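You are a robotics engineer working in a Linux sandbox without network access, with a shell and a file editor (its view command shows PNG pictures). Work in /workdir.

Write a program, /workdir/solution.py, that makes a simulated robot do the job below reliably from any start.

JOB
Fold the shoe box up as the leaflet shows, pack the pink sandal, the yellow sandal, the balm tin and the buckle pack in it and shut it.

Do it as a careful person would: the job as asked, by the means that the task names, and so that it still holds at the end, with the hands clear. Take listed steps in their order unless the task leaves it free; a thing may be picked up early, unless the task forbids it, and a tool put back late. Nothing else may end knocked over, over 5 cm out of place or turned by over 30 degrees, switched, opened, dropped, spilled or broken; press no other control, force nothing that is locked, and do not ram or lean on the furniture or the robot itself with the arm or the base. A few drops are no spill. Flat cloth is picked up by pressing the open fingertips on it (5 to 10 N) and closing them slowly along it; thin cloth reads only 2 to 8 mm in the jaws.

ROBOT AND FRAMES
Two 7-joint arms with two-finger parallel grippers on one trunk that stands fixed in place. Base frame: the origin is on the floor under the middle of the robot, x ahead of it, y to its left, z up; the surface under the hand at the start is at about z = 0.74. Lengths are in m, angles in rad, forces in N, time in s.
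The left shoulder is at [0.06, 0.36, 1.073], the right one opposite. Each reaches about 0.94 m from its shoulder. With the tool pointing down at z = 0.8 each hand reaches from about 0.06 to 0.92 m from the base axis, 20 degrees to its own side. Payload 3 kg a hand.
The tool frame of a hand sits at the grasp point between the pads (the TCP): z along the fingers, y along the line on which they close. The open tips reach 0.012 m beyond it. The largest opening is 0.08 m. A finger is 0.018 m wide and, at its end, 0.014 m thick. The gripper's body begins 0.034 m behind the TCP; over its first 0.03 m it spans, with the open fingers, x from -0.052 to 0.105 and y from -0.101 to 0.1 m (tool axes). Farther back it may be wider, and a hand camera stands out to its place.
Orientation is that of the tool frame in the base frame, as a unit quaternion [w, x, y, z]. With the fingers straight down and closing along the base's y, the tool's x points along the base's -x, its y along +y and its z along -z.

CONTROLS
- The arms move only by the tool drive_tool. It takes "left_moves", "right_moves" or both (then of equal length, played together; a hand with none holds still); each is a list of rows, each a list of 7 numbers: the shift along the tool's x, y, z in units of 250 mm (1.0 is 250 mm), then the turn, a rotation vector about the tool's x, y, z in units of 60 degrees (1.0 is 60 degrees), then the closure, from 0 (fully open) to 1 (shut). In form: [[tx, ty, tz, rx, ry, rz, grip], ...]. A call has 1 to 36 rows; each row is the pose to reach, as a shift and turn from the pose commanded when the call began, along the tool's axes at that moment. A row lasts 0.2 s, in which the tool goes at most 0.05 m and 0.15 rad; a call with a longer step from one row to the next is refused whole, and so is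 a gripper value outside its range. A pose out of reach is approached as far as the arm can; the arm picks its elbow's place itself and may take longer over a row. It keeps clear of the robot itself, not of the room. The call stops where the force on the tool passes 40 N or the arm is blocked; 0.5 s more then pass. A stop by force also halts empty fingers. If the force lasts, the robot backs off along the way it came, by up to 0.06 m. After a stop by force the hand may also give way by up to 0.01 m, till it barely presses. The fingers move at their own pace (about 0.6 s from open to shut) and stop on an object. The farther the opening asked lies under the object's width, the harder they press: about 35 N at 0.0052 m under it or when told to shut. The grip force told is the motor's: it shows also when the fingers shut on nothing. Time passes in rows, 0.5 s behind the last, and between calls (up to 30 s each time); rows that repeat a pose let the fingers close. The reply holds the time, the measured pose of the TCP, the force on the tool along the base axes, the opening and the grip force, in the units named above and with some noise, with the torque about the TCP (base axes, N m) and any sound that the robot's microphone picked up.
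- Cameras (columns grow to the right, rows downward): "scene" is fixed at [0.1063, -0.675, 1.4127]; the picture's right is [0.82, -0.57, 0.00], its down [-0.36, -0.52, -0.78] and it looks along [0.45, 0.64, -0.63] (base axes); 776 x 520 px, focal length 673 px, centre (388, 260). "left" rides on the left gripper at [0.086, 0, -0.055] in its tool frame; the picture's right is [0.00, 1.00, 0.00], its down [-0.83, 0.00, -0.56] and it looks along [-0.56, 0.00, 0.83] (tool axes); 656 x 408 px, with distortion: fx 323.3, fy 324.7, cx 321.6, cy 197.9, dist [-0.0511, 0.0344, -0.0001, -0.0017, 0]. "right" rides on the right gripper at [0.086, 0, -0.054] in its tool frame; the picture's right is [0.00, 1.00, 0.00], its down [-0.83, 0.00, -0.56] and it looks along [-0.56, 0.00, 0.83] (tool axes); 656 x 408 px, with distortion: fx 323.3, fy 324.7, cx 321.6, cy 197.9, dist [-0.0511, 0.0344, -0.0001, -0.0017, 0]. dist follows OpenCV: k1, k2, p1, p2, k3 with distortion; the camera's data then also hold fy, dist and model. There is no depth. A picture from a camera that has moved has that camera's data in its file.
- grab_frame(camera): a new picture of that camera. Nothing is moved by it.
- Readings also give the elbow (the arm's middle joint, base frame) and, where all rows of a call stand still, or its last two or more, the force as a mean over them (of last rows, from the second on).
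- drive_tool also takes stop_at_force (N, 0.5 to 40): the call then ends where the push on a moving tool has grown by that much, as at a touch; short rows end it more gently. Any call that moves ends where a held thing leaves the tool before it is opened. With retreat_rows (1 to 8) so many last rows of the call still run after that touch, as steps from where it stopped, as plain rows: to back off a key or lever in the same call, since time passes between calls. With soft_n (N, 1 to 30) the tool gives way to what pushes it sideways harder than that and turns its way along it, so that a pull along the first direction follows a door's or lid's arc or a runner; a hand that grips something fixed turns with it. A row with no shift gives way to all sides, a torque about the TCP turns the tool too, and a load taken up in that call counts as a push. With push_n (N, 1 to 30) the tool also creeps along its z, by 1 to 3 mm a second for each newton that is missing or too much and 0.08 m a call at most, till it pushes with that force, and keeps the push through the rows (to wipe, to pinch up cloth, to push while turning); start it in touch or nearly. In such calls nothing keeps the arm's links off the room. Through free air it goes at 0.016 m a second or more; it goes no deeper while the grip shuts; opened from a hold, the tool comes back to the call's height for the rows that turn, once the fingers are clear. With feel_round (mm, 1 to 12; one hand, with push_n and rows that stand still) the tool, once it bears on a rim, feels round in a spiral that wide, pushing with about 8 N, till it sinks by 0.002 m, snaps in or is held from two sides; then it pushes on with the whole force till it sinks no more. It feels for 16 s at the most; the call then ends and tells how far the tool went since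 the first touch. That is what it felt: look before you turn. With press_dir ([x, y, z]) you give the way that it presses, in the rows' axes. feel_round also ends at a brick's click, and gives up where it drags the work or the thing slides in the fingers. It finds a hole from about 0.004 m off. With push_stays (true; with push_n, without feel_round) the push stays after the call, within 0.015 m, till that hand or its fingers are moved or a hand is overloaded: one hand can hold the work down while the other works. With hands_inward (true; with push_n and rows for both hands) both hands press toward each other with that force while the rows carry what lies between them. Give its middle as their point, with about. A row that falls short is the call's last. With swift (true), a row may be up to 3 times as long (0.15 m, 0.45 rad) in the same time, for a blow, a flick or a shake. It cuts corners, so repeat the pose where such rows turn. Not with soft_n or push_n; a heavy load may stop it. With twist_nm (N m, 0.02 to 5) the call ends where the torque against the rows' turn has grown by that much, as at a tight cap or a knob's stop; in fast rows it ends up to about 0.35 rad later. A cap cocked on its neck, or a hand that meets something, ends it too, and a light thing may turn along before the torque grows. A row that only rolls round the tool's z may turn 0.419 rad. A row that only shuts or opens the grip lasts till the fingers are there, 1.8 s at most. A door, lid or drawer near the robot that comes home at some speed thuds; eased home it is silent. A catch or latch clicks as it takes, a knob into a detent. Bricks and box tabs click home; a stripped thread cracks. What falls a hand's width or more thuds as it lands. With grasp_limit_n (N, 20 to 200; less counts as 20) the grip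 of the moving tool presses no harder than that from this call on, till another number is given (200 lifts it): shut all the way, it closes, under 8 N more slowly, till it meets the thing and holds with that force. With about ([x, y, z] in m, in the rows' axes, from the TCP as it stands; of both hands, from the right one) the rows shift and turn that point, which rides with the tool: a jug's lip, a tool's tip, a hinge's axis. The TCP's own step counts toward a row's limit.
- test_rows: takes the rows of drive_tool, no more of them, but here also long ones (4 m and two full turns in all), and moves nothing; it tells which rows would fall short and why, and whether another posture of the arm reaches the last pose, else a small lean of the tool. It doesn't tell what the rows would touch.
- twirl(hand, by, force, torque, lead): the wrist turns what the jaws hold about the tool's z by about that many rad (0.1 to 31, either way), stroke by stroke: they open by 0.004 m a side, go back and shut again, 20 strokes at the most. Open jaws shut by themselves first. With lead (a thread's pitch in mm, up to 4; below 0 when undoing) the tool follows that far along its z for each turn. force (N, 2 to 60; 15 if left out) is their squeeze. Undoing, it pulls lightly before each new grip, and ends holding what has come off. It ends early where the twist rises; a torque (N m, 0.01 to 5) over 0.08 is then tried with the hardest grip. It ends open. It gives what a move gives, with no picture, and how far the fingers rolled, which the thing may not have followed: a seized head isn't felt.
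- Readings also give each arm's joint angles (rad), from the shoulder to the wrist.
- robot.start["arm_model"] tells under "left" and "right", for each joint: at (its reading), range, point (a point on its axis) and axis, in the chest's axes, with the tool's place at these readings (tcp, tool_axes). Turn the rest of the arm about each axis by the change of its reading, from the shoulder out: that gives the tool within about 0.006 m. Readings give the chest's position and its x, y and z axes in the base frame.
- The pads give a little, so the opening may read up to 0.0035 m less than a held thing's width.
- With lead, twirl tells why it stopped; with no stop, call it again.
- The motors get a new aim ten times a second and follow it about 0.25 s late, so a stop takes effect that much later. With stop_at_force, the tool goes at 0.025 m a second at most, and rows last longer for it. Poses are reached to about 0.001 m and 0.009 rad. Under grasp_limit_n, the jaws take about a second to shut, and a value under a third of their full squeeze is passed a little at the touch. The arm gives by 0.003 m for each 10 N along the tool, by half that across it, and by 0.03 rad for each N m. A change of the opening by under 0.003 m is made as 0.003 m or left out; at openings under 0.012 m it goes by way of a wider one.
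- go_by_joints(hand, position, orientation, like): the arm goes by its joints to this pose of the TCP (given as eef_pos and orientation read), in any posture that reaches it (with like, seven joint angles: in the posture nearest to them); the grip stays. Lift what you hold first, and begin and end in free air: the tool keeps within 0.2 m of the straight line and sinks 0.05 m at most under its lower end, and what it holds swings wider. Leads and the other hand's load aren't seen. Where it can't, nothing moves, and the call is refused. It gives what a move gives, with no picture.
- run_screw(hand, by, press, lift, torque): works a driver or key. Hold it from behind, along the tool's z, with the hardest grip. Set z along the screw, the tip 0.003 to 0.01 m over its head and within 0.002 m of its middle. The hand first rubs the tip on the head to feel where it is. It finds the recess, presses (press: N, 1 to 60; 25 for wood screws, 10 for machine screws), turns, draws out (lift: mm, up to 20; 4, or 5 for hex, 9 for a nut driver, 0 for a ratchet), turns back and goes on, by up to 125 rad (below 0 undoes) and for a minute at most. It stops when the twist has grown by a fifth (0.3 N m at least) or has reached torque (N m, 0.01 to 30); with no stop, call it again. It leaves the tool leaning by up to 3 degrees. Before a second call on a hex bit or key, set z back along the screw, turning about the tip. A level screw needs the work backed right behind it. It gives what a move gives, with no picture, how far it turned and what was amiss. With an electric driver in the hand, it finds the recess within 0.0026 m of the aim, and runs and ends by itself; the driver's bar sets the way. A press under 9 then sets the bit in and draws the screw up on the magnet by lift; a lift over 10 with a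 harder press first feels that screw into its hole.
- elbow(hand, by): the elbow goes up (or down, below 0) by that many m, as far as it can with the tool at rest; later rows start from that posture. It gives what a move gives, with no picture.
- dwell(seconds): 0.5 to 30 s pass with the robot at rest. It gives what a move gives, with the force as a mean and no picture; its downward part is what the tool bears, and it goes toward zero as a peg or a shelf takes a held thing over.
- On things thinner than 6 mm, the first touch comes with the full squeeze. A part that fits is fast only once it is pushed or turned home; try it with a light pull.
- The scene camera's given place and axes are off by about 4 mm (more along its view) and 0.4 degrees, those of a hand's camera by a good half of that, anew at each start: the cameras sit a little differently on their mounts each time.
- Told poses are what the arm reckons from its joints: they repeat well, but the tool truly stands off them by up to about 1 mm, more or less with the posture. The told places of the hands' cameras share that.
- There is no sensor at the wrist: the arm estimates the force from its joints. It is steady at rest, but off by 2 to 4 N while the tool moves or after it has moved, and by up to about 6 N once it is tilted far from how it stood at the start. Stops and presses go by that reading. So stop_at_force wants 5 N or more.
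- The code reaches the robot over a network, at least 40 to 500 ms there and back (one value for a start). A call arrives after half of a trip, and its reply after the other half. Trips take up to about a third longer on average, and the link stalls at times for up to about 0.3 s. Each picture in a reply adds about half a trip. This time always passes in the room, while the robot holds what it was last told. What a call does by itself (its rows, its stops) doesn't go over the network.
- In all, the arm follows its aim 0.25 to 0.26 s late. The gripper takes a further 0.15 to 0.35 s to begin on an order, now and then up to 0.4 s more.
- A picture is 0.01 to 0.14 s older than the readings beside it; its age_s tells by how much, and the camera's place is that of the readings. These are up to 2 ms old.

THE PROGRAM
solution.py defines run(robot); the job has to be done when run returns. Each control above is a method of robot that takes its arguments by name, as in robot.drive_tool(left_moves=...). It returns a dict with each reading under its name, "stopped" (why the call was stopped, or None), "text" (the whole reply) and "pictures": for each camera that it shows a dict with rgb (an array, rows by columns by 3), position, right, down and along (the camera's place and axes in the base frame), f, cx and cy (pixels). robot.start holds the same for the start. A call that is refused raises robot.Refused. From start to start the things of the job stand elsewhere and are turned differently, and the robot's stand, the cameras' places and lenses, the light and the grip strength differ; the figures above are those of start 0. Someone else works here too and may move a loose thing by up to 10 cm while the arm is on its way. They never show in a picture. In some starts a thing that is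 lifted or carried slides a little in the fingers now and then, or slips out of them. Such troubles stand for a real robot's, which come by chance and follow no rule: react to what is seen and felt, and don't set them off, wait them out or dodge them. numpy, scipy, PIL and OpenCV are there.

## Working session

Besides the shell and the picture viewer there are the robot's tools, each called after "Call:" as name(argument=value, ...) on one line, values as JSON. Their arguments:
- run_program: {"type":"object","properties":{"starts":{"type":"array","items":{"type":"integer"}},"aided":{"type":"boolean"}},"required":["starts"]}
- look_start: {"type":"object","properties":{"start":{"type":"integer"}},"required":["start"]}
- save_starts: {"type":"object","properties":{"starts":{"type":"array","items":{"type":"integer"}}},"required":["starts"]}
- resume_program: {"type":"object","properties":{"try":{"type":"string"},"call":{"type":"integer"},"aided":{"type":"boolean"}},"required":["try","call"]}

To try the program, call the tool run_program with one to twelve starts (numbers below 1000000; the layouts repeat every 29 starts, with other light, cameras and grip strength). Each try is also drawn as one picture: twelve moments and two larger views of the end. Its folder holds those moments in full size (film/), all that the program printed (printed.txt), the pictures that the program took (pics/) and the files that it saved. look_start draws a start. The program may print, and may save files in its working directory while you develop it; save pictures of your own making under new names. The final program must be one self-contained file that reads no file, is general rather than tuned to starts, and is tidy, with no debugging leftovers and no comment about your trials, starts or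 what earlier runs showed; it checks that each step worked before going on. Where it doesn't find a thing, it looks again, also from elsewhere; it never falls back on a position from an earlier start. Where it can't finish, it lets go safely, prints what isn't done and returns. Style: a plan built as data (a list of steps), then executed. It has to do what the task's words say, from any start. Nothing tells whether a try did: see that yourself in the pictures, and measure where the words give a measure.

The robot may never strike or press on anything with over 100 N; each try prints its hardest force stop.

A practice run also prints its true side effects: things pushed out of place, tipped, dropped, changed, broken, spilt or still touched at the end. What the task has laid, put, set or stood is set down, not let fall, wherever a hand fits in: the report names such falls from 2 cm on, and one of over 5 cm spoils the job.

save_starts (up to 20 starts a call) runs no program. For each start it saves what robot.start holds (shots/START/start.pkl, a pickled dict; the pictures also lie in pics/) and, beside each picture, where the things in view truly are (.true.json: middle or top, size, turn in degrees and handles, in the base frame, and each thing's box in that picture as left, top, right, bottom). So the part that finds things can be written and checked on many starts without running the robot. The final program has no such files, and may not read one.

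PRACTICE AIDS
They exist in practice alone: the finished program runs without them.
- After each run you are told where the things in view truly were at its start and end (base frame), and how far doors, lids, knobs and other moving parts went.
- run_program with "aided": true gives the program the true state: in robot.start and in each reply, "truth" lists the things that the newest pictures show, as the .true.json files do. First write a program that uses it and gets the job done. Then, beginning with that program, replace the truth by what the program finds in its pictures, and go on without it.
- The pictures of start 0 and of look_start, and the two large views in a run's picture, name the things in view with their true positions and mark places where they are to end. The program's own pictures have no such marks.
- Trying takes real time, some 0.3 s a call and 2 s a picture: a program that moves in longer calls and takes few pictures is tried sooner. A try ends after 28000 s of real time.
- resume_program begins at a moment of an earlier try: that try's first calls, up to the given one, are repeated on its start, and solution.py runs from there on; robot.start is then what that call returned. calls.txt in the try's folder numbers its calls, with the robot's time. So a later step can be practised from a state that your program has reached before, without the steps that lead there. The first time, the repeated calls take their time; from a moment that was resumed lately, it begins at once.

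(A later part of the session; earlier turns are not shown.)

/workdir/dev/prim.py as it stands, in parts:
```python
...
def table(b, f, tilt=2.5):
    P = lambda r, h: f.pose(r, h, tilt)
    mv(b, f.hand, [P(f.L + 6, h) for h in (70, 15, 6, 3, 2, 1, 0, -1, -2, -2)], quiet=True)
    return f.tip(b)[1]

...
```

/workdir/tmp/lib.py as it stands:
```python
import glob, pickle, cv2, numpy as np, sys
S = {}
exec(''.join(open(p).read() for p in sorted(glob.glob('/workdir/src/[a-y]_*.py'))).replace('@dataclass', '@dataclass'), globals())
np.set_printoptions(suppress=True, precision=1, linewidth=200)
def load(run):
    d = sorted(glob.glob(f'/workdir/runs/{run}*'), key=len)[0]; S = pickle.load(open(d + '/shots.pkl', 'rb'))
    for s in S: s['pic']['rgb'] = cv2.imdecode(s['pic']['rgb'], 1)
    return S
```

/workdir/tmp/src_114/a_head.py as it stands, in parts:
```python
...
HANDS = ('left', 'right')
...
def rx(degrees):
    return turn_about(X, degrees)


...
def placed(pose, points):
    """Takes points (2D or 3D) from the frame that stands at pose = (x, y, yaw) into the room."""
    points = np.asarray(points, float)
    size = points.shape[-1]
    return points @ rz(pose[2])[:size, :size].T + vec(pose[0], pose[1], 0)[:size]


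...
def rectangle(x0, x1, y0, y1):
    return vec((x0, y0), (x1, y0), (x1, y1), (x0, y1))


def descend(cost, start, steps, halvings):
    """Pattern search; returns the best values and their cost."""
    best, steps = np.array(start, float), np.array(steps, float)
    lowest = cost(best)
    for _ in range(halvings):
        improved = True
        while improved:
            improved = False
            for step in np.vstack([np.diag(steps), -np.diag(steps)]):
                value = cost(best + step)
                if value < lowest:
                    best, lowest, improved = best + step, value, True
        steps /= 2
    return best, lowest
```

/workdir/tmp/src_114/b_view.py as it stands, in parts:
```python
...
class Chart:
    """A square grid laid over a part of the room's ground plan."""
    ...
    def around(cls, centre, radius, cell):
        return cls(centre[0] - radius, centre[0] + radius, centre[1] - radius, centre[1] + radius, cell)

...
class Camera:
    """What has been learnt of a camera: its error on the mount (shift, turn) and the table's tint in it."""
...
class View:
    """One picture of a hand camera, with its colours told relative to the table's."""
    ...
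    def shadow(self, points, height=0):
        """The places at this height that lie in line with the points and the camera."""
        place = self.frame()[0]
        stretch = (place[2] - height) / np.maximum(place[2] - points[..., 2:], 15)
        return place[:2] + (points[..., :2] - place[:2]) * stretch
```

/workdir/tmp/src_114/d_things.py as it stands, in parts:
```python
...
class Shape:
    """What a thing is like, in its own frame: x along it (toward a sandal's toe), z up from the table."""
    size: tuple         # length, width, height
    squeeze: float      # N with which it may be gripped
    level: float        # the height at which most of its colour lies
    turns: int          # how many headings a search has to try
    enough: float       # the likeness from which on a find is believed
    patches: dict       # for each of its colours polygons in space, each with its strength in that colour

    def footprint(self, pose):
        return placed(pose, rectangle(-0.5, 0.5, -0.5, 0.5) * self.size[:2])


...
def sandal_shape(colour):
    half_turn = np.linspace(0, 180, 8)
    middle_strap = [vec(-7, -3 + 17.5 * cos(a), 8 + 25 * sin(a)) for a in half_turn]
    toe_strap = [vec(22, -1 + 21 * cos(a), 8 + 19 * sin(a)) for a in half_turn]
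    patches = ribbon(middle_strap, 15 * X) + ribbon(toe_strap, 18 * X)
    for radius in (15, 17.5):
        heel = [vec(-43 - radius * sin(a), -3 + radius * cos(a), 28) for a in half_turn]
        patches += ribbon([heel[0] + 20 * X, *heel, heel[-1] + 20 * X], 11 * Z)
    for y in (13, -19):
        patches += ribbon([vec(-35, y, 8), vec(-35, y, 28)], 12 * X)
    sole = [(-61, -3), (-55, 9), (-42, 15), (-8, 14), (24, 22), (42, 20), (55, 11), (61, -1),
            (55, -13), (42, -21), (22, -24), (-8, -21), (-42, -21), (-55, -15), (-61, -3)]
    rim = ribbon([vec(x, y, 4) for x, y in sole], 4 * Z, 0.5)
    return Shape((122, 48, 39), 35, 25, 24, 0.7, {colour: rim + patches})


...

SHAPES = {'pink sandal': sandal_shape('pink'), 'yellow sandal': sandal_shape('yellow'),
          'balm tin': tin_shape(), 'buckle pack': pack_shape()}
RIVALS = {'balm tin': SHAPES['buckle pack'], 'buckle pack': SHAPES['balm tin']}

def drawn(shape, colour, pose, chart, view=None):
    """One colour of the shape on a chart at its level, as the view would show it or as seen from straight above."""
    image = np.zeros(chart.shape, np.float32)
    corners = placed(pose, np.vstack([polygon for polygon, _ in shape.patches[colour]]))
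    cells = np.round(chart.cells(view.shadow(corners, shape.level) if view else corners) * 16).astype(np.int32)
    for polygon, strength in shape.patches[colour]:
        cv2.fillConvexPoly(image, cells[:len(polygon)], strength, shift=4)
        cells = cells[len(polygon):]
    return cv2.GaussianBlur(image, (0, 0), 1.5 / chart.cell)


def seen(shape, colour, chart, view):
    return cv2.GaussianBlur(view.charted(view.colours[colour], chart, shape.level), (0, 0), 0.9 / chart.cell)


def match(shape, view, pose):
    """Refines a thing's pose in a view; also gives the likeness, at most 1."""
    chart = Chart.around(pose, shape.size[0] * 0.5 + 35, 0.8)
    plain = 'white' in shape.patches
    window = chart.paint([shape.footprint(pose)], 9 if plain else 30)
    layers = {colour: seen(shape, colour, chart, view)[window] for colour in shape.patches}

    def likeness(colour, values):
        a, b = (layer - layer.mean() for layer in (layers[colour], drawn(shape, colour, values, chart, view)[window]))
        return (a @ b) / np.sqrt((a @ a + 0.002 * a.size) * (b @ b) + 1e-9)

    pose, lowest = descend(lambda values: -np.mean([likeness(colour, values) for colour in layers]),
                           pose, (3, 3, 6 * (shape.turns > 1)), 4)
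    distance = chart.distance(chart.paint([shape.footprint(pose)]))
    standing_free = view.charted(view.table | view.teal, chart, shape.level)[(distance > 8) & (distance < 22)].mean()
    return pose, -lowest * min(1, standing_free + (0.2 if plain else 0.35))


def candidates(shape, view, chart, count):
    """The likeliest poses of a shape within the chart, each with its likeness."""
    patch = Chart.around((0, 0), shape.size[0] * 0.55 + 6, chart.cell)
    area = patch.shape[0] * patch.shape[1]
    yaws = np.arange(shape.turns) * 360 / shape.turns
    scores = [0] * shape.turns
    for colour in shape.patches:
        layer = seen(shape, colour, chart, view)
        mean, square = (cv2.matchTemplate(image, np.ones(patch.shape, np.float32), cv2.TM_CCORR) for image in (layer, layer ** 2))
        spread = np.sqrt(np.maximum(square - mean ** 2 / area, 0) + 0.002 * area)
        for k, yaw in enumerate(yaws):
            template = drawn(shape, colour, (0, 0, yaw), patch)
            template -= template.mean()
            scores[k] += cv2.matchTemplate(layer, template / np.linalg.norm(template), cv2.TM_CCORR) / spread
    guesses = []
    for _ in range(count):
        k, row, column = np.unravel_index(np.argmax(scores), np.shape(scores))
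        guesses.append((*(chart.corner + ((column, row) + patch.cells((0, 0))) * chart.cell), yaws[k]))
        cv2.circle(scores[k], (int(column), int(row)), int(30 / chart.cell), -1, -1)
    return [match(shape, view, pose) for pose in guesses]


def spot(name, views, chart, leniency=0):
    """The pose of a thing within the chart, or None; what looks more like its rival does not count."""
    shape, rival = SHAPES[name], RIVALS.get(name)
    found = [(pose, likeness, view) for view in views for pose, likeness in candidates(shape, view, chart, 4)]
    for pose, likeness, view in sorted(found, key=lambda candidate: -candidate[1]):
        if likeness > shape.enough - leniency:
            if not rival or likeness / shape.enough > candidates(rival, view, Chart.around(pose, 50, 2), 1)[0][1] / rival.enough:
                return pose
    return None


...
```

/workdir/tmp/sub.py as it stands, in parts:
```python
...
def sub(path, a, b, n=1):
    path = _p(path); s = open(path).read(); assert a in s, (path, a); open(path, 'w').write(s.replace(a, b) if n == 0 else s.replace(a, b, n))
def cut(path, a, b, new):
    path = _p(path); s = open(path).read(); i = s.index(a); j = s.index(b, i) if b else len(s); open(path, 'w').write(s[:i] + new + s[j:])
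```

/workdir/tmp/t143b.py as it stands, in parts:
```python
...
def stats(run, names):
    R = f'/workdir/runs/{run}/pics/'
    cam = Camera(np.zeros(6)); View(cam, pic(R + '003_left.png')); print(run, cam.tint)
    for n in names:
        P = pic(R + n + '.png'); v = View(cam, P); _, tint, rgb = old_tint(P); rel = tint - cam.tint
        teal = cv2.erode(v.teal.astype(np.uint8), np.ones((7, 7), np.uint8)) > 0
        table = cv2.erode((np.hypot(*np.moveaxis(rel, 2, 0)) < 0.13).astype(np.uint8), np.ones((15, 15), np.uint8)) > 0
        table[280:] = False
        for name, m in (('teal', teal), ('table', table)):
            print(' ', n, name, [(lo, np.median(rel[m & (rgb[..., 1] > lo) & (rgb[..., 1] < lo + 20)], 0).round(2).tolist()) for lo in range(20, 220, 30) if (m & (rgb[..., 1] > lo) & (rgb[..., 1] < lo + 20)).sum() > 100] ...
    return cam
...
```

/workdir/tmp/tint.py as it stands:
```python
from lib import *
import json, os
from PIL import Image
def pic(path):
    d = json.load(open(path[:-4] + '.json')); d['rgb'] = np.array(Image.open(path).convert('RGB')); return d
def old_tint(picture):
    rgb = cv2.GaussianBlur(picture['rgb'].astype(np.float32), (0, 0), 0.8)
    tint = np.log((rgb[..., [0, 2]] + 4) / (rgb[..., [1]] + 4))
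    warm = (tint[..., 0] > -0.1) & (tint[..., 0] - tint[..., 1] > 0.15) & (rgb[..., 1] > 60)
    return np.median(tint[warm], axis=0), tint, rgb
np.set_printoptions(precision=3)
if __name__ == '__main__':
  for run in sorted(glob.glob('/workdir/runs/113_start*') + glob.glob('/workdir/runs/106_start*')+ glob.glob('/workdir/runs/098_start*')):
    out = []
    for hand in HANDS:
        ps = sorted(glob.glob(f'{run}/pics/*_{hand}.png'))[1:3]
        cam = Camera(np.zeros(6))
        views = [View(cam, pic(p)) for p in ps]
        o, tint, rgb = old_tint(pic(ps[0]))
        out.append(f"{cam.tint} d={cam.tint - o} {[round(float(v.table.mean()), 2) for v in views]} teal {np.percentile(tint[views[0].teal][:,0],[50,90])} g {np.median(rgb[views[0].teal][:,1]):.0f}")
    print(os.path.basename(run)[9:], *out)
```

View /workdir/tmp/a.png

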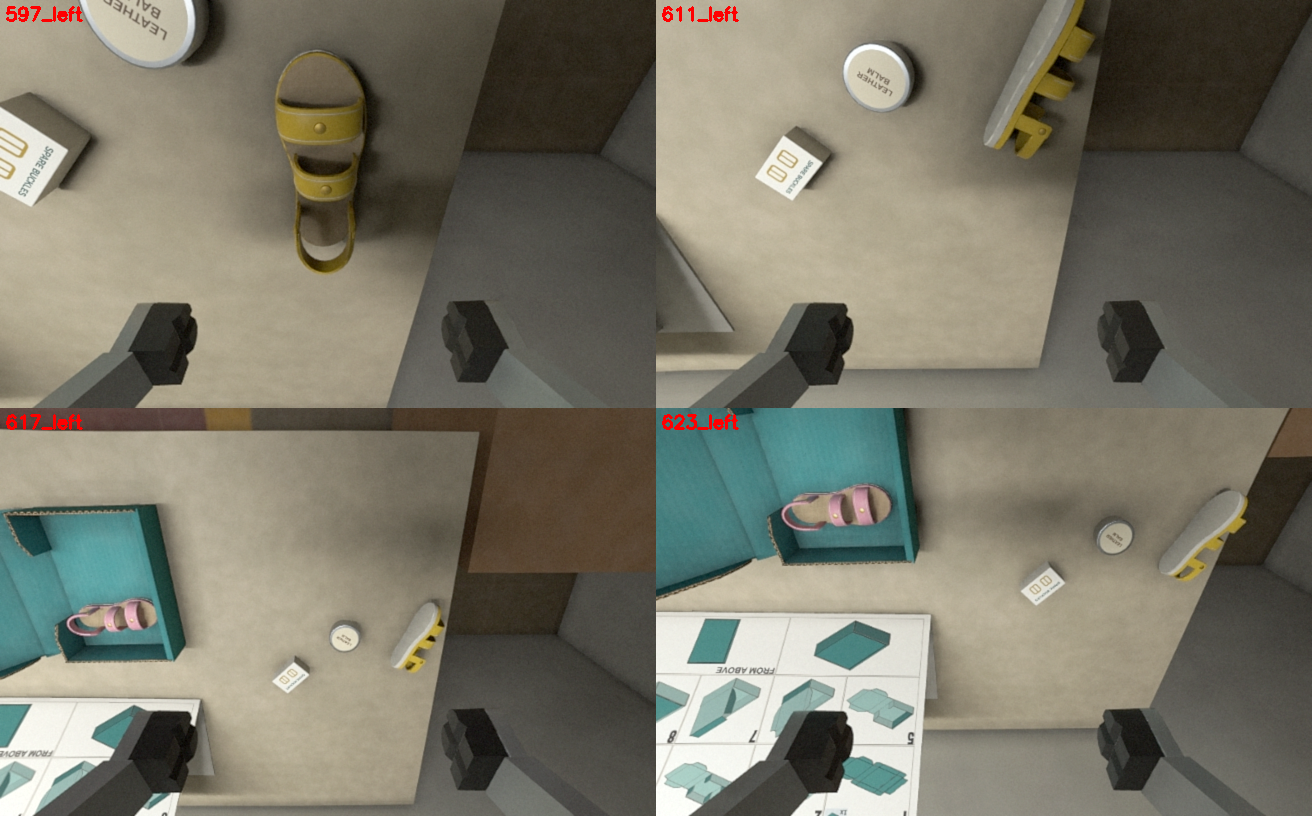

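```bash
cd /workdir/tmp && cat > t152.py <<'E'
from tint import *
R = '/workdir/runs/118_start152/pics/'
cam = Camera(np.zeros(6)); View(cam, pic(R + '003_left.png'))
SOLE = [(-61, -3), (-55, 9), (-42, 15), (-8, 14), (24, 22), (42, 20), (55, 11), (61, -1), (55, -13), (42, -21), (22, -24), (-8, -21), (-42, -21), (-55, -15), (-61, -3)]
def toppled(shape, roll, cover):
    (colour, patches), = shape.patches.items()
    turn = lambda polygon: (polygon - 17 * Z) @ rx(roll).T + 21 * Z
    patches = [(turn(p), s) for p, s in patches]
    if cover: patches.append((turn(np.c_[SOLE, [0] * len(SOLE)]), 0.0))
    return replace(shape, size=(122, 39, 48), patches={colour: patches})
up = SHAPES['yellow sandal']
for n in ('611_left', '614_left', '617_left', '623_left', '595_left', '597_left'):
    v = View(cam, pic(R + n + '.png')); chart = Chart.around((760, 500), 190, 2)
    print(n, 'upright', max(candidates(up, v, chart, 4), key=lambda c: c[1]))
    for roll in (90, 105, 120, -105, 180):
        print('   ', roll, *[max(candidates(toppled(up, roll, cover), v, chart, 4), key=lambda c: c[1]) for cover in (0, 1)])
E
python3 t152.py | sed 's/array//g; s/np.float32//g'
```

```text
611_left upright (([737.35, 532.1 , 354.75]), (0.5266312))
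    90 (([733.1  , 536.225, 150.   ]), (0.74180526)) (([732.725, 535.1  , 151.5  ]), (0.7864157))
    105 (([733.1 , 537.85, 144.  ]), (0.6689911)) (([731.225, 531.225, 153.75 ]), (0.7826717))
    120 (([734.35, 539.35, 143.25]), (0.6296628)) (([761.975, 528.35 , 336.   ]), (0.6924813))
    -105 (([735.85 , 539.975, 163.5  ]), (0.6220642)) (([735.85, 540.1 , 163.5 ]), (0.62510484))
    180 (([737.975, 529.85 , 353.25 ]), (0.569514)) (([824.975, 534.1  ,  15.   ]), (0.49610168))
614_left upright (([746.975, 552.725, 333.75 ]), (0.42375475))
    90 (([743.35, 545.35, 157.5 ]), (0.42775458)) (([735.1  , 538.225, 144.   ]), (0.64392555))
    105 (([745.225, 549.475, 322.5  ]), (0.44165942)) (([732.85 , 534.225, 150.   ]), (0.71572775))
    120 (([748.1  , 551.725, 309.   ]), (0.43953666)) (([736.1  , 530.975, 158.25 ]), (0.5547342))
    -105 (([747.225, 556.85 , 159.   ]), (0.45699075)) (([750.725, 557.85 , 154.5  ]), (0.54931736))
    180 (([748.1, 547.1, 330. ]), (0.4381932)) (([687.85, 580.1 , 198.  ]), (0.26180017))
617_left upright (([740.725, 535.6  , 355.5  ]), (0.5664411))
    90 (([733.85 , 536.725, 148.5  ]), (0.70131606)) (([734.1 , 535.35, 148.5 ]), (0.8533859))
    105 (([734.225, 536.35 , 153.   ]), (0.627164)) (([733.35, 532.6 , 153.75]), (0.85405064))
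    120 (([745.975, 541.6  , 327.   ]), (0.6680089)) (([732.85, 527.85, 156.  ]), (0.7309709))
    -105 (([734.35, 545.85, 171.  ]), (0.66560006)) (([736.6, 546.6, 168. ]), (0.6833986))
    180 (([748.85 , 534.475, -12.   ]), (0.52482605)) (([826.35, 510.1 , 327.  ]), (0.33083114))
623_left upright (([731.6, 539.1, 136.5]), (0.51088345))
    90 (([733.35 , 539.725, 144.   ]), (0.5159115)) (([733.725, 537.6  , 148.5  ]), (0.717829))
    105 (([740.475, 546.975, 316.5  ]), (0.50260746)) (([731.35, 533.35, 150.75]), (0.7918166))
    120 (([740.6  , 550.475, 318.   ]), (0.5089324)) (([731.975, 530.475, 156.   ]), (0.63616794))
    -105 (([738.35, 550.6 , 168.  ]), (0.5283408)) (([734.85, 528.1 , 348.  ]), (0.6062707))
    180 (([739.6 , 545.1 , 333.75]), (0.47340402)) (([777.6  , 504.975, 258.75 ]), (0.39156383))
595_left upright (([810.35, 491.1 , 181.5 ]), (0.89360887))
    90 (([831.1 , 497.85,   0.  ]), (0.56884)) (([831.1 , 497.85,   0.  ]), (0.56884))
    105 (([829.6, 495.1,  -1.5]), (0.5710936)) (([829.6  , 501.975,   6.   ]), (0.5667131))
    120 (([796.35 , 488.725,   4.5  ]), (0.53255564)) (([774.475, 492.6  , 162.   ]), (0.5261829))
    -105 (([827.6, 489.6,   3. ]), (0.578977)) (([827.725, 489.35 ,   3.   ]), (0.5771962))
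    180 (([790.35, 492.85,   9.  ]), (0.58390254)) (([782.225, 527.225, 132.   ]), (0.44150123))
597_left upright (([809.6  , 491.975, 181.5  ]), (0.8994457))
    90 (([808.85, 499.1 ,   3.  ]), (0.50936705)) (([809.6  , 499.475,   4.5  ]), (0.50726086))
    105 (([811.85 , 498.975,   1.5  ]), (0.51030546)) (([811.85 , 500.225,   1.5  ]), (0.5045761))
    120 (([818.6, 497.1, 180. ]), (0.473652)) (([775.6 , 495.35, 160.5 ]), (0.4516089))
    -105 (([809.6, 495.6,  18. ]), (0.54941213)) (([809.725, 495.85 ,  17.25 ]), (0.5491619))
    180 (([785.85, 490.6 ,   0.  ]), (0.5871244)) (([758.35, 481.85, 198.75]), (0.2115977))
```

```bash
cd /workdir && cat tmp/sub.py 2>/dev/null | head -20; grep -n "things\[" src/[fghj]*.py; grep -n "attempts\|things" src/[fghj]*.py
```

```text
def _p(path): return '/workdir/src/' + path + ('' if path.endswith('.py') else '.py')
def sub(path, a, b, n=1):
    path = _p(path); s = open(path).read(); assert a in s, (path, a); open(path, 'w').write(s.replace(a, b) if n == 0 else s.replace(a, b, n))
def cut(path, a, b, new):
    path = _p(path); s = open(path).read(); i = s.index(a); j = s.index(b, i) if b else len(s); open(path, 'w').write(s[:i] + new + s[j:])
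src/f_job.py:160:            toward_toe = rz(self.things[name][2]) @ X
src/f_job.py:33:        self.things = {}        # the pose of each thing that lies on the table
src/f_job.py:34:        self.attempts = dict.fromkeys(SHAPES, 0)    # how often packing each thing has been begun
src/f_job.py:103:    def find_things(self, views, names):
src/f_job.py:104:        """Notes where the views show the named things, more readily after many surveys; returns the names of those not seen."""
src/f_job.py:106:        self.things |= {name: pose for name, pose in poses.items() if pose is not None}
src/f_job.py:160:            toward_toe = rz(self.things[name][2]) @ X
src/f_job.py:183:    """Finds the blank, the things and the free part of the table, and calibrates the hand cameras on the blank."""
src/f_job.py:192:    missing = [name for name in job.find_things(views, SHAPES) if name not in job.things]
src/f_job.py:194:    footprints = [SHAPES[name].footprint(pose) for name, pose in job.things.items()]
src/j_plan.py:6:    ('find the blank and the things', survey),
src/j_plan.py:7:    ('gather the things out of the way', clear_the_way),
```

```bash
cd /workdir/tmp && cat > collect.py <<'E'
from tint import *
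import multiprocessing as mp
def num(p): return int(os.path.basename(p).split('_')[0])
def one(run):
    cv2.setNumThreads(1); out = []
    for hand in HANDS:
        ps = sorted(glob.glob(f'{run}/pics/*_{hand}.png'), key=num)[1:]
        cam = Camera(np.zeros(6)); View(cam, pic(ps[0]))
        for p in ps:
            d = json.load(open(p[:-4] + '.json'))
            if abs(d['along'][2] + 0.83) > 0.03 or d['position'][2] > 1.01: continue
            al = np.array(d['along']); tcp = np.array(d['position'][:2]) * 1000 + al[:2] / np.linalg.norm(al[:2]) * 86
            v = View(cam, pic(p))
            for name in SHAPES:
                pose, like = max(candidates(SHAPES[name], v, Chart.around(tcp, 130, 2), 2), key=lambda c: c[1])
                if like > 0.4 and np.hypot(*(pose[:2] - tcp)) < 90: out.append(dict(p=p, tint=cam.tint, name=name, pose=pose, like=like, z=d['position'][2] * 1000 - 795, tcp=tcp))
    return out
if __name__ == '__main__':
    runs = sorted(sum((glob.glob(f'/workdir/runs/{r}_start*') for r in ('106', '113', '118')), []))
    with mp.Pool(2) as pool: R = sum(pool.map(one, runs), [])
    pickle.dump(R, open('close.pkl', 'wb')); print(len(R))
    for name in SHAPES: print(name, np.histogram([r['like'] for r in R if r['name'] == name], np.arange(0.4, 1.01, 0.05))[0])
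E
time OMP_NUM_THREADS=1 python3 collect.py
```

```text
Still running in the background as job /tmp/bash_jobs.1000/e9c28b7e5cb5 (pid 22081).
```

```bash
cd /workdir/tmp && python3 - <<'E'
from sub import *
sub('d_things', """    patches: dict       # for each of its colours polygons in space, each with its strength in that colour
""", """    patches: dict       # for each of its colours polygons in space, each with its strength in that colour
    rolls: tuple = (0,)  # how far it may lie rolled about its length, after a fall
""")
sub('d_things', '''    """What a thing is like, in its own frame: x along it (toward a sandal's toe), z up from the table."""''',
 '''    """What a thing is like, in its own frame: x along it (toward a sandal's toe), z up.  Its pose is (x, y, yaw, roll)."""''')
sub('d_things', """    return Shape((122, 48, 39), 35, 25, 24, 0.7, {colour: rim + patches})
""", """    underside = [(np.c_[sole, [0] * len(sole)], 0)]
    return Shape((122, 48, 39), 35, 25, 24, 0.7, {colour: rim + patches + underside}, rolls=(0, 100, -100))
""")
cut('d_things', 'def drawn(', 'def seen(', '''def drawn(shape, colour, pose, chart, view=None):
    """One colour of the shape on a chart at its level, as the view would show it or as seen from straight above.

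    A patch of no strength hides the others if it faces the viewer."""
    image, middle = np.zeros(chart.shape, np.float32), shape.size[2] / 2 * Z
    corners = placed(pose, (np.vstack([polygon for polygon, _ in shape.patches[colour]]) - middle) @ rx(pose[3]).T + middle)
    cells = np.round(chart.cells(view.shadow(corners, shape.level) if view else corners) * 16).astype(np.int32)
    for polygon, strength in shape.patches[colour]:
        outline, cells = np.split(cells, [len(polygon)])
        if strength or cv2.contourArea(outline, oriented=True) > 0:
            cv2.fillConvexPoly(image, outline, strength, shift=4)
    return cv2.GaussianBlur(image, (0, 0), 1.5 / chart.cell)


''')
sub('d_things', "pose, (3, 3, 6 * (shape.turns > 1)), 4)", "pose, (3, 3, 6 * (shape.turns > 1), 0), 4)")
sub('d_things', '''def candidates(shape, view, chart, count):''', '''def candidates(shape, view, chart, count, roll=0):''')
sub('d_things', "(0, 0, yaw), patch)", "(0, 0, yaw, roll), patch)")
sub('d_things', "* chart.cell), yaws[k]))", "* chart.cell), yaws[k], roll))")
sub('d_things', """    found = [(pose, likeness, view) for view in views for pose, likeness in candidates(shape, view, chart, 4)]
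""", """    found = [(pose, likeness * (0.9 if roll else 1), view)
             for view in views for roll in shape.rolls for pose, likeness in candidates(shape, view, chart, 4, roll)]
""")
sub('a_head', """            for step in np.vstack([np.diag(steps), -np.diag(steps)]):
""", """            for step in np.vstack([np.diag(steps)[steps > 0], -np.diag(steps)[steps > 0]]):
""")
E
cat > t152.py <<'E'
from tint import *
import time
R = '/workdir/runs/118_start152/pics/'
cam = Camera(np.zeros(6)); View(cam, pic(R + '003_left.png'))
up = SHAPES['yellow sandal']
for n in ('611_left', '614_left', '617_left', '623_left', '595_left', '597_left'):
    v = View(cam, pic(R + n + '.png')); chart = Chart.around((760, 500), 190, 2); t = time.time()
    print(n, *[max(candidates(up, v, chart, 4, roll), key=lambda c: c[1]) for roll in up.rolls], time.time() - t)
E
python3 t152.py | sed 's/array//g; s/np.float32//g'
```

```text
611_left (([737.35, 532.1 , 354.75,   0.  ]), (0.5266312)) (([733.975, 535.6  , 153.   , 100.   ]), (0.77556735)) (([ 734.35 ,  537.225,  162.   , -100.   ]), (0.6498078)) 0.6355259418487549
614_left (([746.975, 552.725, 333.75 ,   0.   ]), (0.42375475)) (([735.975, 537.725, 147.   , 100.   ]), (0.7385519)) (([ 738.6 ,  531.35,  348.  , -100.  ]), (0.51604927)) 0.8491630554199219
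617_left (([740.725, 535.6  , 355.5  ,   0.   ]), (0.5664411)) (([735.725, 536.6  , 152.25 , 100.   ]), (0.87033534)) (([ 734.725,  544.1  ,  171.   , -100.   ]), (0.69121474)) 0.7906289100646973
623_left (([731.6, 539.1, 136.5,   0. ]), (0.51088345)) (([733.35, 537.6 , 149.25, 100.  ]), (0.7931501)) (([ 736.1,  532.1,  349.5, -100. ]), (0.6071638)) 0.683837890625
595_left (([810.35, 491.1 , 181.5 ,   0.  ]), (0.89360887)) (([831.1 , 495.85,   1.5 , 100.  ]), (0.57864255)) (([ 826.975,  496.725,    9.   , -100.   ]), (0.57677776)) 0.7559771537780762
597_left (([809.6  , 491.975, 181.5  ,   0.   ]), (0.8994457)) (([813.35 , 498.225,   4.5  , 100.   ]), (0.51541823)) (([ 808.1 ,  498.35,   18.  , -100.  ]), (0.5481828)) 0.6256420612335205
```

```bash
cd /workdir/tmp && cat /tmp/bash_jobs.1000/e9c28b7e5cb5/stdout && cat > white_eval.py <<'E'
from tint import *
import multiprocessing as mp
R = pickle.load(open('close.pkl', 'rb'))
best = {}
for r in R:
    if r['name'] in RIVALS:
        k = (r['p'], *np.round(r['pose'][:2] / 25)); best.setdefault(r['p'], []).append(r)
S = []
for p, L in best.items():
    L.sort(key=lambda r: -r['like'] / SHAPES[r['name']].enough)
    if np.hypot(*(L[0]['pose'][:2] - L[0]['tcp'])) < 15: S.append(L[0])
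def pack_variant(b):
    faces = [(rectangle(-25.5, 25.5, -16.5, 16.5), 1.0), (rectangle(-14.5, -3.5, 0, 12), b), (rectangle(3.5, 14.5, 0, 12), b)]
    return Shape((52, 34, 22), 20, 22, 24, 0.7, {'white': [(np.c_[c, [22] * 4], s) for c, s in faces]})
VAR = [(0.16, -0.5, 0.2, 0), (0.16, -0.2, 0.2, 0), (0.12, -0.5, 0.2, 0), (0.12, -0.25, 0.2, 0), (0.12, -0.25, 0.3, 0.015), (0.16, -0.2, 0.3, 0.015), (0.10, -0.2, 0.3, 0.0), (0.12, -0.1, 0.3, 0.0)]
def one(r):
    cv2.setNumThreads(1)
    P = pic(r['p']); v = View(Camera(np.zeros(6), r['tint']), P); _, tint, rgb = old_tint(P); red, blue = np.moveaxis(tint - r['tint'], 2, 0)
    base = v.colours['cream'] + v.colours['white'] * (np.abs(red) < 0.2) * (blue > -0.2); out = []
    for scale, low, b, off in VAR:
        white = np.clip((blue + off) / scale, low, 1) * (red > -0.17) * (red < 0.2) * (rgb[..., 1] > 20)
        v.colours['white'] = white; v.colours['cream'] = base - white * (np.abs(red) < 0.2) * (blue > -0.2)
        out.append([match(s, v, (*r['pose'], 0))[1] for s in (SHAPES['balm tin'], pack_variant(b))])
    return out
if __name__ == '__main__':
    with mp.Pool(2) as pool: O = np.array(pool.map(one, S))
    pickle.dump((S, O), open('white_eval.pkl', 'wb'))
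    np.set_printoptions(precision=2)
    for k, name in enumerate(RIVALS):
        m = np.array([r['name'] == name for r in S]); print(name, m.sum())
        for i, var in enumerate(VAR): print('  ', var, np.percentile(O[m, i, k], [0, 2, 5, 15, 50]), 'rival', np.percentile(O[m, i, 1 - k], [50, 100]), 'ratio', np.percentile(O[m, i, k] / O[m, i, 1 - k] * (0.7 / 0.58) ** (1 - 2 * k), [0, 2, 10]))
        print([(S[i]['p'].split('/')[-3][4:] + '/' + S[i]['p'].split('/')[-1][:-4], round(float(O[i, 0, k]), 2)) for i in np.flatnonzero(m)[np.argsort(O[m, 0, k])[:14]]])
E
time OMP_NUM_THREADS=1 python3 white_eval.py
```

```text
1953
pink sandal [23  1  3  2  0  1  0  0  9 97 39  0]
yellow sandal [ 21  10   2   1   0   1   0   2   7  98 159   0]
balm tin [332 100  92  44  17  23  13  28  30  44  14   0]
buckle pack [311 119  42  12  17  12  25  55  97  40  10   0]
balm tin 97
   (0.16, -0.5, 0.2, 0) [0.31 0.49 0.51 0.7  0.82] rival [0.44 0.64] ratio [0.77 1.05 1.63]
   (0.16, -0.2, 0.2, 0) [0.33 0.5  0.53 0.7  0.83] rival [0.43 0.7 ] ratio [0.76 0.99 1.56]
   (0.12, -0.5, 0.2, 0) [0.34 0.51 0.53 0.71 0.83] rival [0.44 0.64] ratio [0.94 1.05 1.58]
   (0.12, -0.25, 0.2, 0) [0.35 0.51 0.53 0.71 0.83] rival [0.43 0.7 ] ratio [0.77 0.97 1.54]
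   (0.12, -0.25, 0.3, 0.015) [0.34 0.46 0.5  0.72 0.83] rival [0.44 0.74] ratio [0.66 0.86 1.5 ]
   (0.16, -0.2, 0.3, 0.015) [0.33 0.5  0.53 0.71 0.83] rival [0.43 0.73] ratio [0.67 0.93 1.53]
   (0.1, -0.2, 0.3, 0.0) [0.36 0.47 0.51 0.72 0.83] rival [0.41 0.74] ratio [0.73 0.88 1.54]
   (0.12, -0.1, 0.3, 0.0) [0.35 0.5  0.53 0.71 0.83] rival [0.41 0.75] ratio [0.68 0.9  1.59]
[('start143/104_left', 0.31), ('start145/097_left', 0.41), ('start137/086_left', 0.5), ('start141/116_left', 0.51), ('start122/071_left', 0.51), ('start128/071_left', 0.51), ('start140/096_left', 0.52), ('start131/071_left', 0.54), ('start122/069_left', 0.55), ('start124/085_left', 0.56), ('start122/607_left', 0.6), ('start131/617_left', 0.67), ('start136/616_left', 0.68), ('start123/591_left', 0.69)]
buckle pack 208
   (0.16, -0.5, 0.2, 0) [0.53 0.56 0.68 0.74 0.81] rival [0.51 0.6 ] ratio [1.06 1.09 1.16]
   (0.16, -0.2, 0.2, 0) [0.64 0.67 0.76 0.82 0.86] rival [0.51 0.61] ratio [1.11 1.16 1.22]
   (0.12, -0.5, 0.2, 0) [0.58 0.61 0.72 0.78 0.84] rival [0.48 0.59] ratio [1.11 1.13 1.22]
   (0.12, -0.25, 0.2, 0) [0.65 0.68 0.77 0.83 0.87] rival [0.49 0.6 ] ratio [1.14 1.19 1.26]
   (0.12, -0.25, 0.3, 0.015) [0.71 0.73 0.78 0.81 0.85] rival [0.48 0.6 ] ratio [1.08 1.18 1.26]
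   (0.16, -0.2, 0.3, 0.015) [0.7  0.72 0.77 0.81 0.84] rival [0.51 0.61] ratio [1.07 1.14 1.22]
   (0.1, -0.2, 0.3, 0.0) [0.67 0.7  0.8  0.83 0.87] rival [0.47 0.58] ratio [1.15 1.24 1.3 ]
   (0.12, -0.1, 0.3, 0.0) [0.68 0.71 0.8  0.85 0.88] rival [0.49 0.6 ] ratio [1.15 1.2  1.27]
[('start143/113_left', 0.53), ('start143/087_left', 0.53), ('start143/129_left', 0.54), ('start143/121_left', 0.55), ('start143/096_left', 0.55), ('start145/085_left', 0.61), ('start138/081_left', 0.62), ('start119/083_left', 0.62), ('start152/071_left', 0.65), ('start144/087_left', 0.67), ('start146/128_left', 0.68), ('start123/071_left', 0.68), ('start120/101_left', 0.68), ('start141/114_left', 0.68)]
real	1m13.159s
user	2m13.980s
sys	0m2.177s
```

```bash
cd /workdir/tmp && python3 - <<'E'
import cv2, numpy as np, glob
L='143/104_left 145/097_left 137/086_left 141/116_left 122/071_left 128/071_left 140/096_left 131/071_left 122/069_left 124/085_left 122/607_left 131/617_left'.split()
ims=[]
for l in L:
    s,n=l.split('/'); f=sorted(glob.glob(f'/workdir/runs/1*_start{s}/pics/{n}.png'))[-1]
    im=cv2.imread(f)[20:280,170:480].copy(); cv2.putText(im,l,(5,20),0,0.6,(0,0,255),2); ims.append(im)
cv2.imwrite('a.png',np.vstack([np.hstack(ims[i:i+4]) for i in (0,4,8)]))
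E
```

```text
(no output)
```

View /workdir/tmp/a.png

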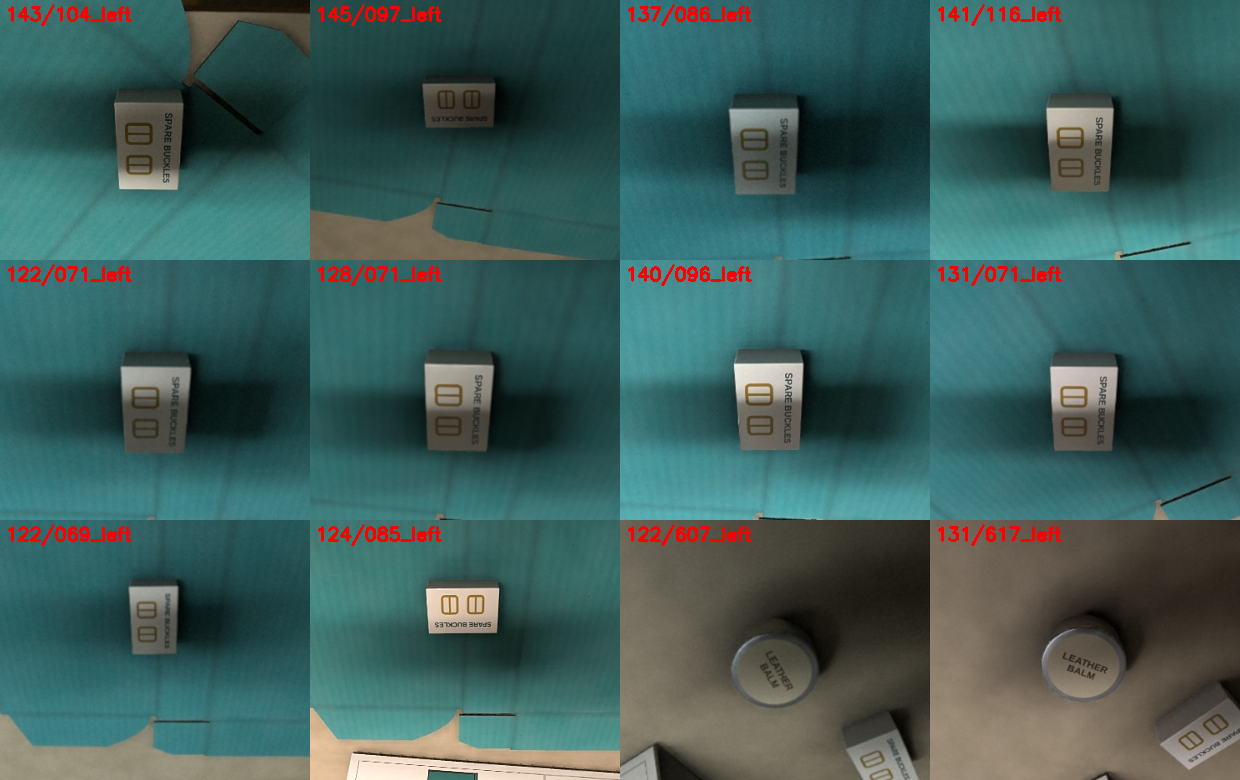

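```bash
cd /workdir/tmp && cat > white2.py <<'E'
from white_eval import *
S, O = pickle.load(open('white_eval.pkl', 'rb'))
L = [r for r, o in zip(S, O) if r['name'] == 'balm tin' and o[0, 0] < 0.58]
def cands(r):
    cv2.setNumThreads(1); out = []
    P = pic(r['p']); v = View(Camera(np.zeros(6), r['tint']), P); _, tint, rgb = old_tint(P); red, blue = np.moveaxis(tint - r['tint'], 2, 0)
    base = v.colours['cream'] + v.colours['white'] * (np.abs(red) < 0.2) * (blue > -0.2)
    for scale, low, b, off in (VAR[0], VAR[3], VAR[6]):
        white = np.clip((blue + off) / scale, low, 1) * (red > -0.17) * (red < 0.2) * (rgb[..., 1] > 20)
        v.colours['white'] = white; v.colours['cream'] = base - white * (np.abs(red) < 0.2) * (blue > -0.2)
        C = candidates(pack_variant(b), v, Chart.around(r['tcp'], 190, 2), 4)
        out.append(' '.join(f"{c[1]:.2f}@{c[0][2]:.0f}" for c in C) + f" tin {candidates(SHAPES['balm tin'], v, Chart.around(r['pose'], 50, 2), 1)[0][1]:.2f}")
    return r['p'][-26:-4] + ' | ' + ' | '.join(out)
with mp.Pool(2) as pool: print('\n'.join(pool.map(cands, L)))
E
OMP_NUM_THREADS=1 python3 white2.py
```

```text
start122/pics/069_left | 0.77@182 0.77@182 0.60@0 0.77@182 tin 0.55 | 0.83@182 0.83@182 0.67@0 0.83@182 tin 0.55 | 0.85@182 0.85@182 0.71@0 0.85@182 tin 0.53
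start122/pics/071_left | 0.67@181 0.66@182 0.41@30 0.47@0 tin 0.51 | 0.75@182 0.75@182 0.59@0 0.75@182 tin 0.51 | 0.77@180 0.77@182 0.63@0 0.77@180 tin 0.48
start124/pics/085_left | 0.78@92 0.78@90 0.60@270 0.78@92 tin 0.56 | 0.86@92 0.70@270 0.86@92 0.86@92 tin 0.57 | 0.87@92 0.74@270 0.87@92 0.87@92 tin 0.54
start128/pics/071_left | 0.66@182 0.67@180 0.66@181 0.47@26 tin 0.51 | 0.74@181 0.75@180 0.59@0 0.74@181 tin 0.52 | 0.76@181 0.76@181 0.63@0 0.77@181 tin 0.50
start131/pics/071_left | 0.77@179 0.77@179 0.76@179 0.57@0 tin 0.53 | 0.84@179 0.84@179 0.83@178 0.67@0 tin 0.54 | 0.86@179 0.86@179 0.72@0 0.86@178 tin 0.52
start140/pics/096_left | 0.69@178 0.69@182 0.69@182 0.51@0 tin 0.52 | 0.77@178 0.78@182 0.62@0 0.79@180 tin 0.54 | 0.80@178 0.67@0 0.80@181 0.80@178 tin 0.50
start141/pics/116_left | 0.61@182 0.61@182 0.43@321 0.41@322 tin 0.51 | 0.71@179 0.71@182 0.71@180 0.55@0 tin 0.54 | 0.73@179 0.73@182 0.59@0 0.73@180 tin 0.54
start137/pics/086_left | 0.73@181 0.73@179 0.57@0 0.73@181 tin 0.51 | 0.82@181 0.68@0 0.81@178 0.81@181 tin 0.53 | 0.84@178 0.72@0 0.83@178 0.84@179 tin 0.51
start143/pics/104_left | 0.56@179 0.57@180 0.38@28 0.55@180 tin 0.31 | 0.68@182 0.54@0 0.68@180 0.69@180 tin 0.35 | 0.70@182 0.59@0 0.70@179 0.71@180 tin 0.36
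start145/pics/097_left | 0.61@92 0.62@91 0.45@270 0.61@92 tin 0.41 | 0.74@92 0.60@270 0.74@91 0.73@92 tin 0.42 | 0.76@92 0.64@270 0.76@91 0.75@92 tin 0.41
```

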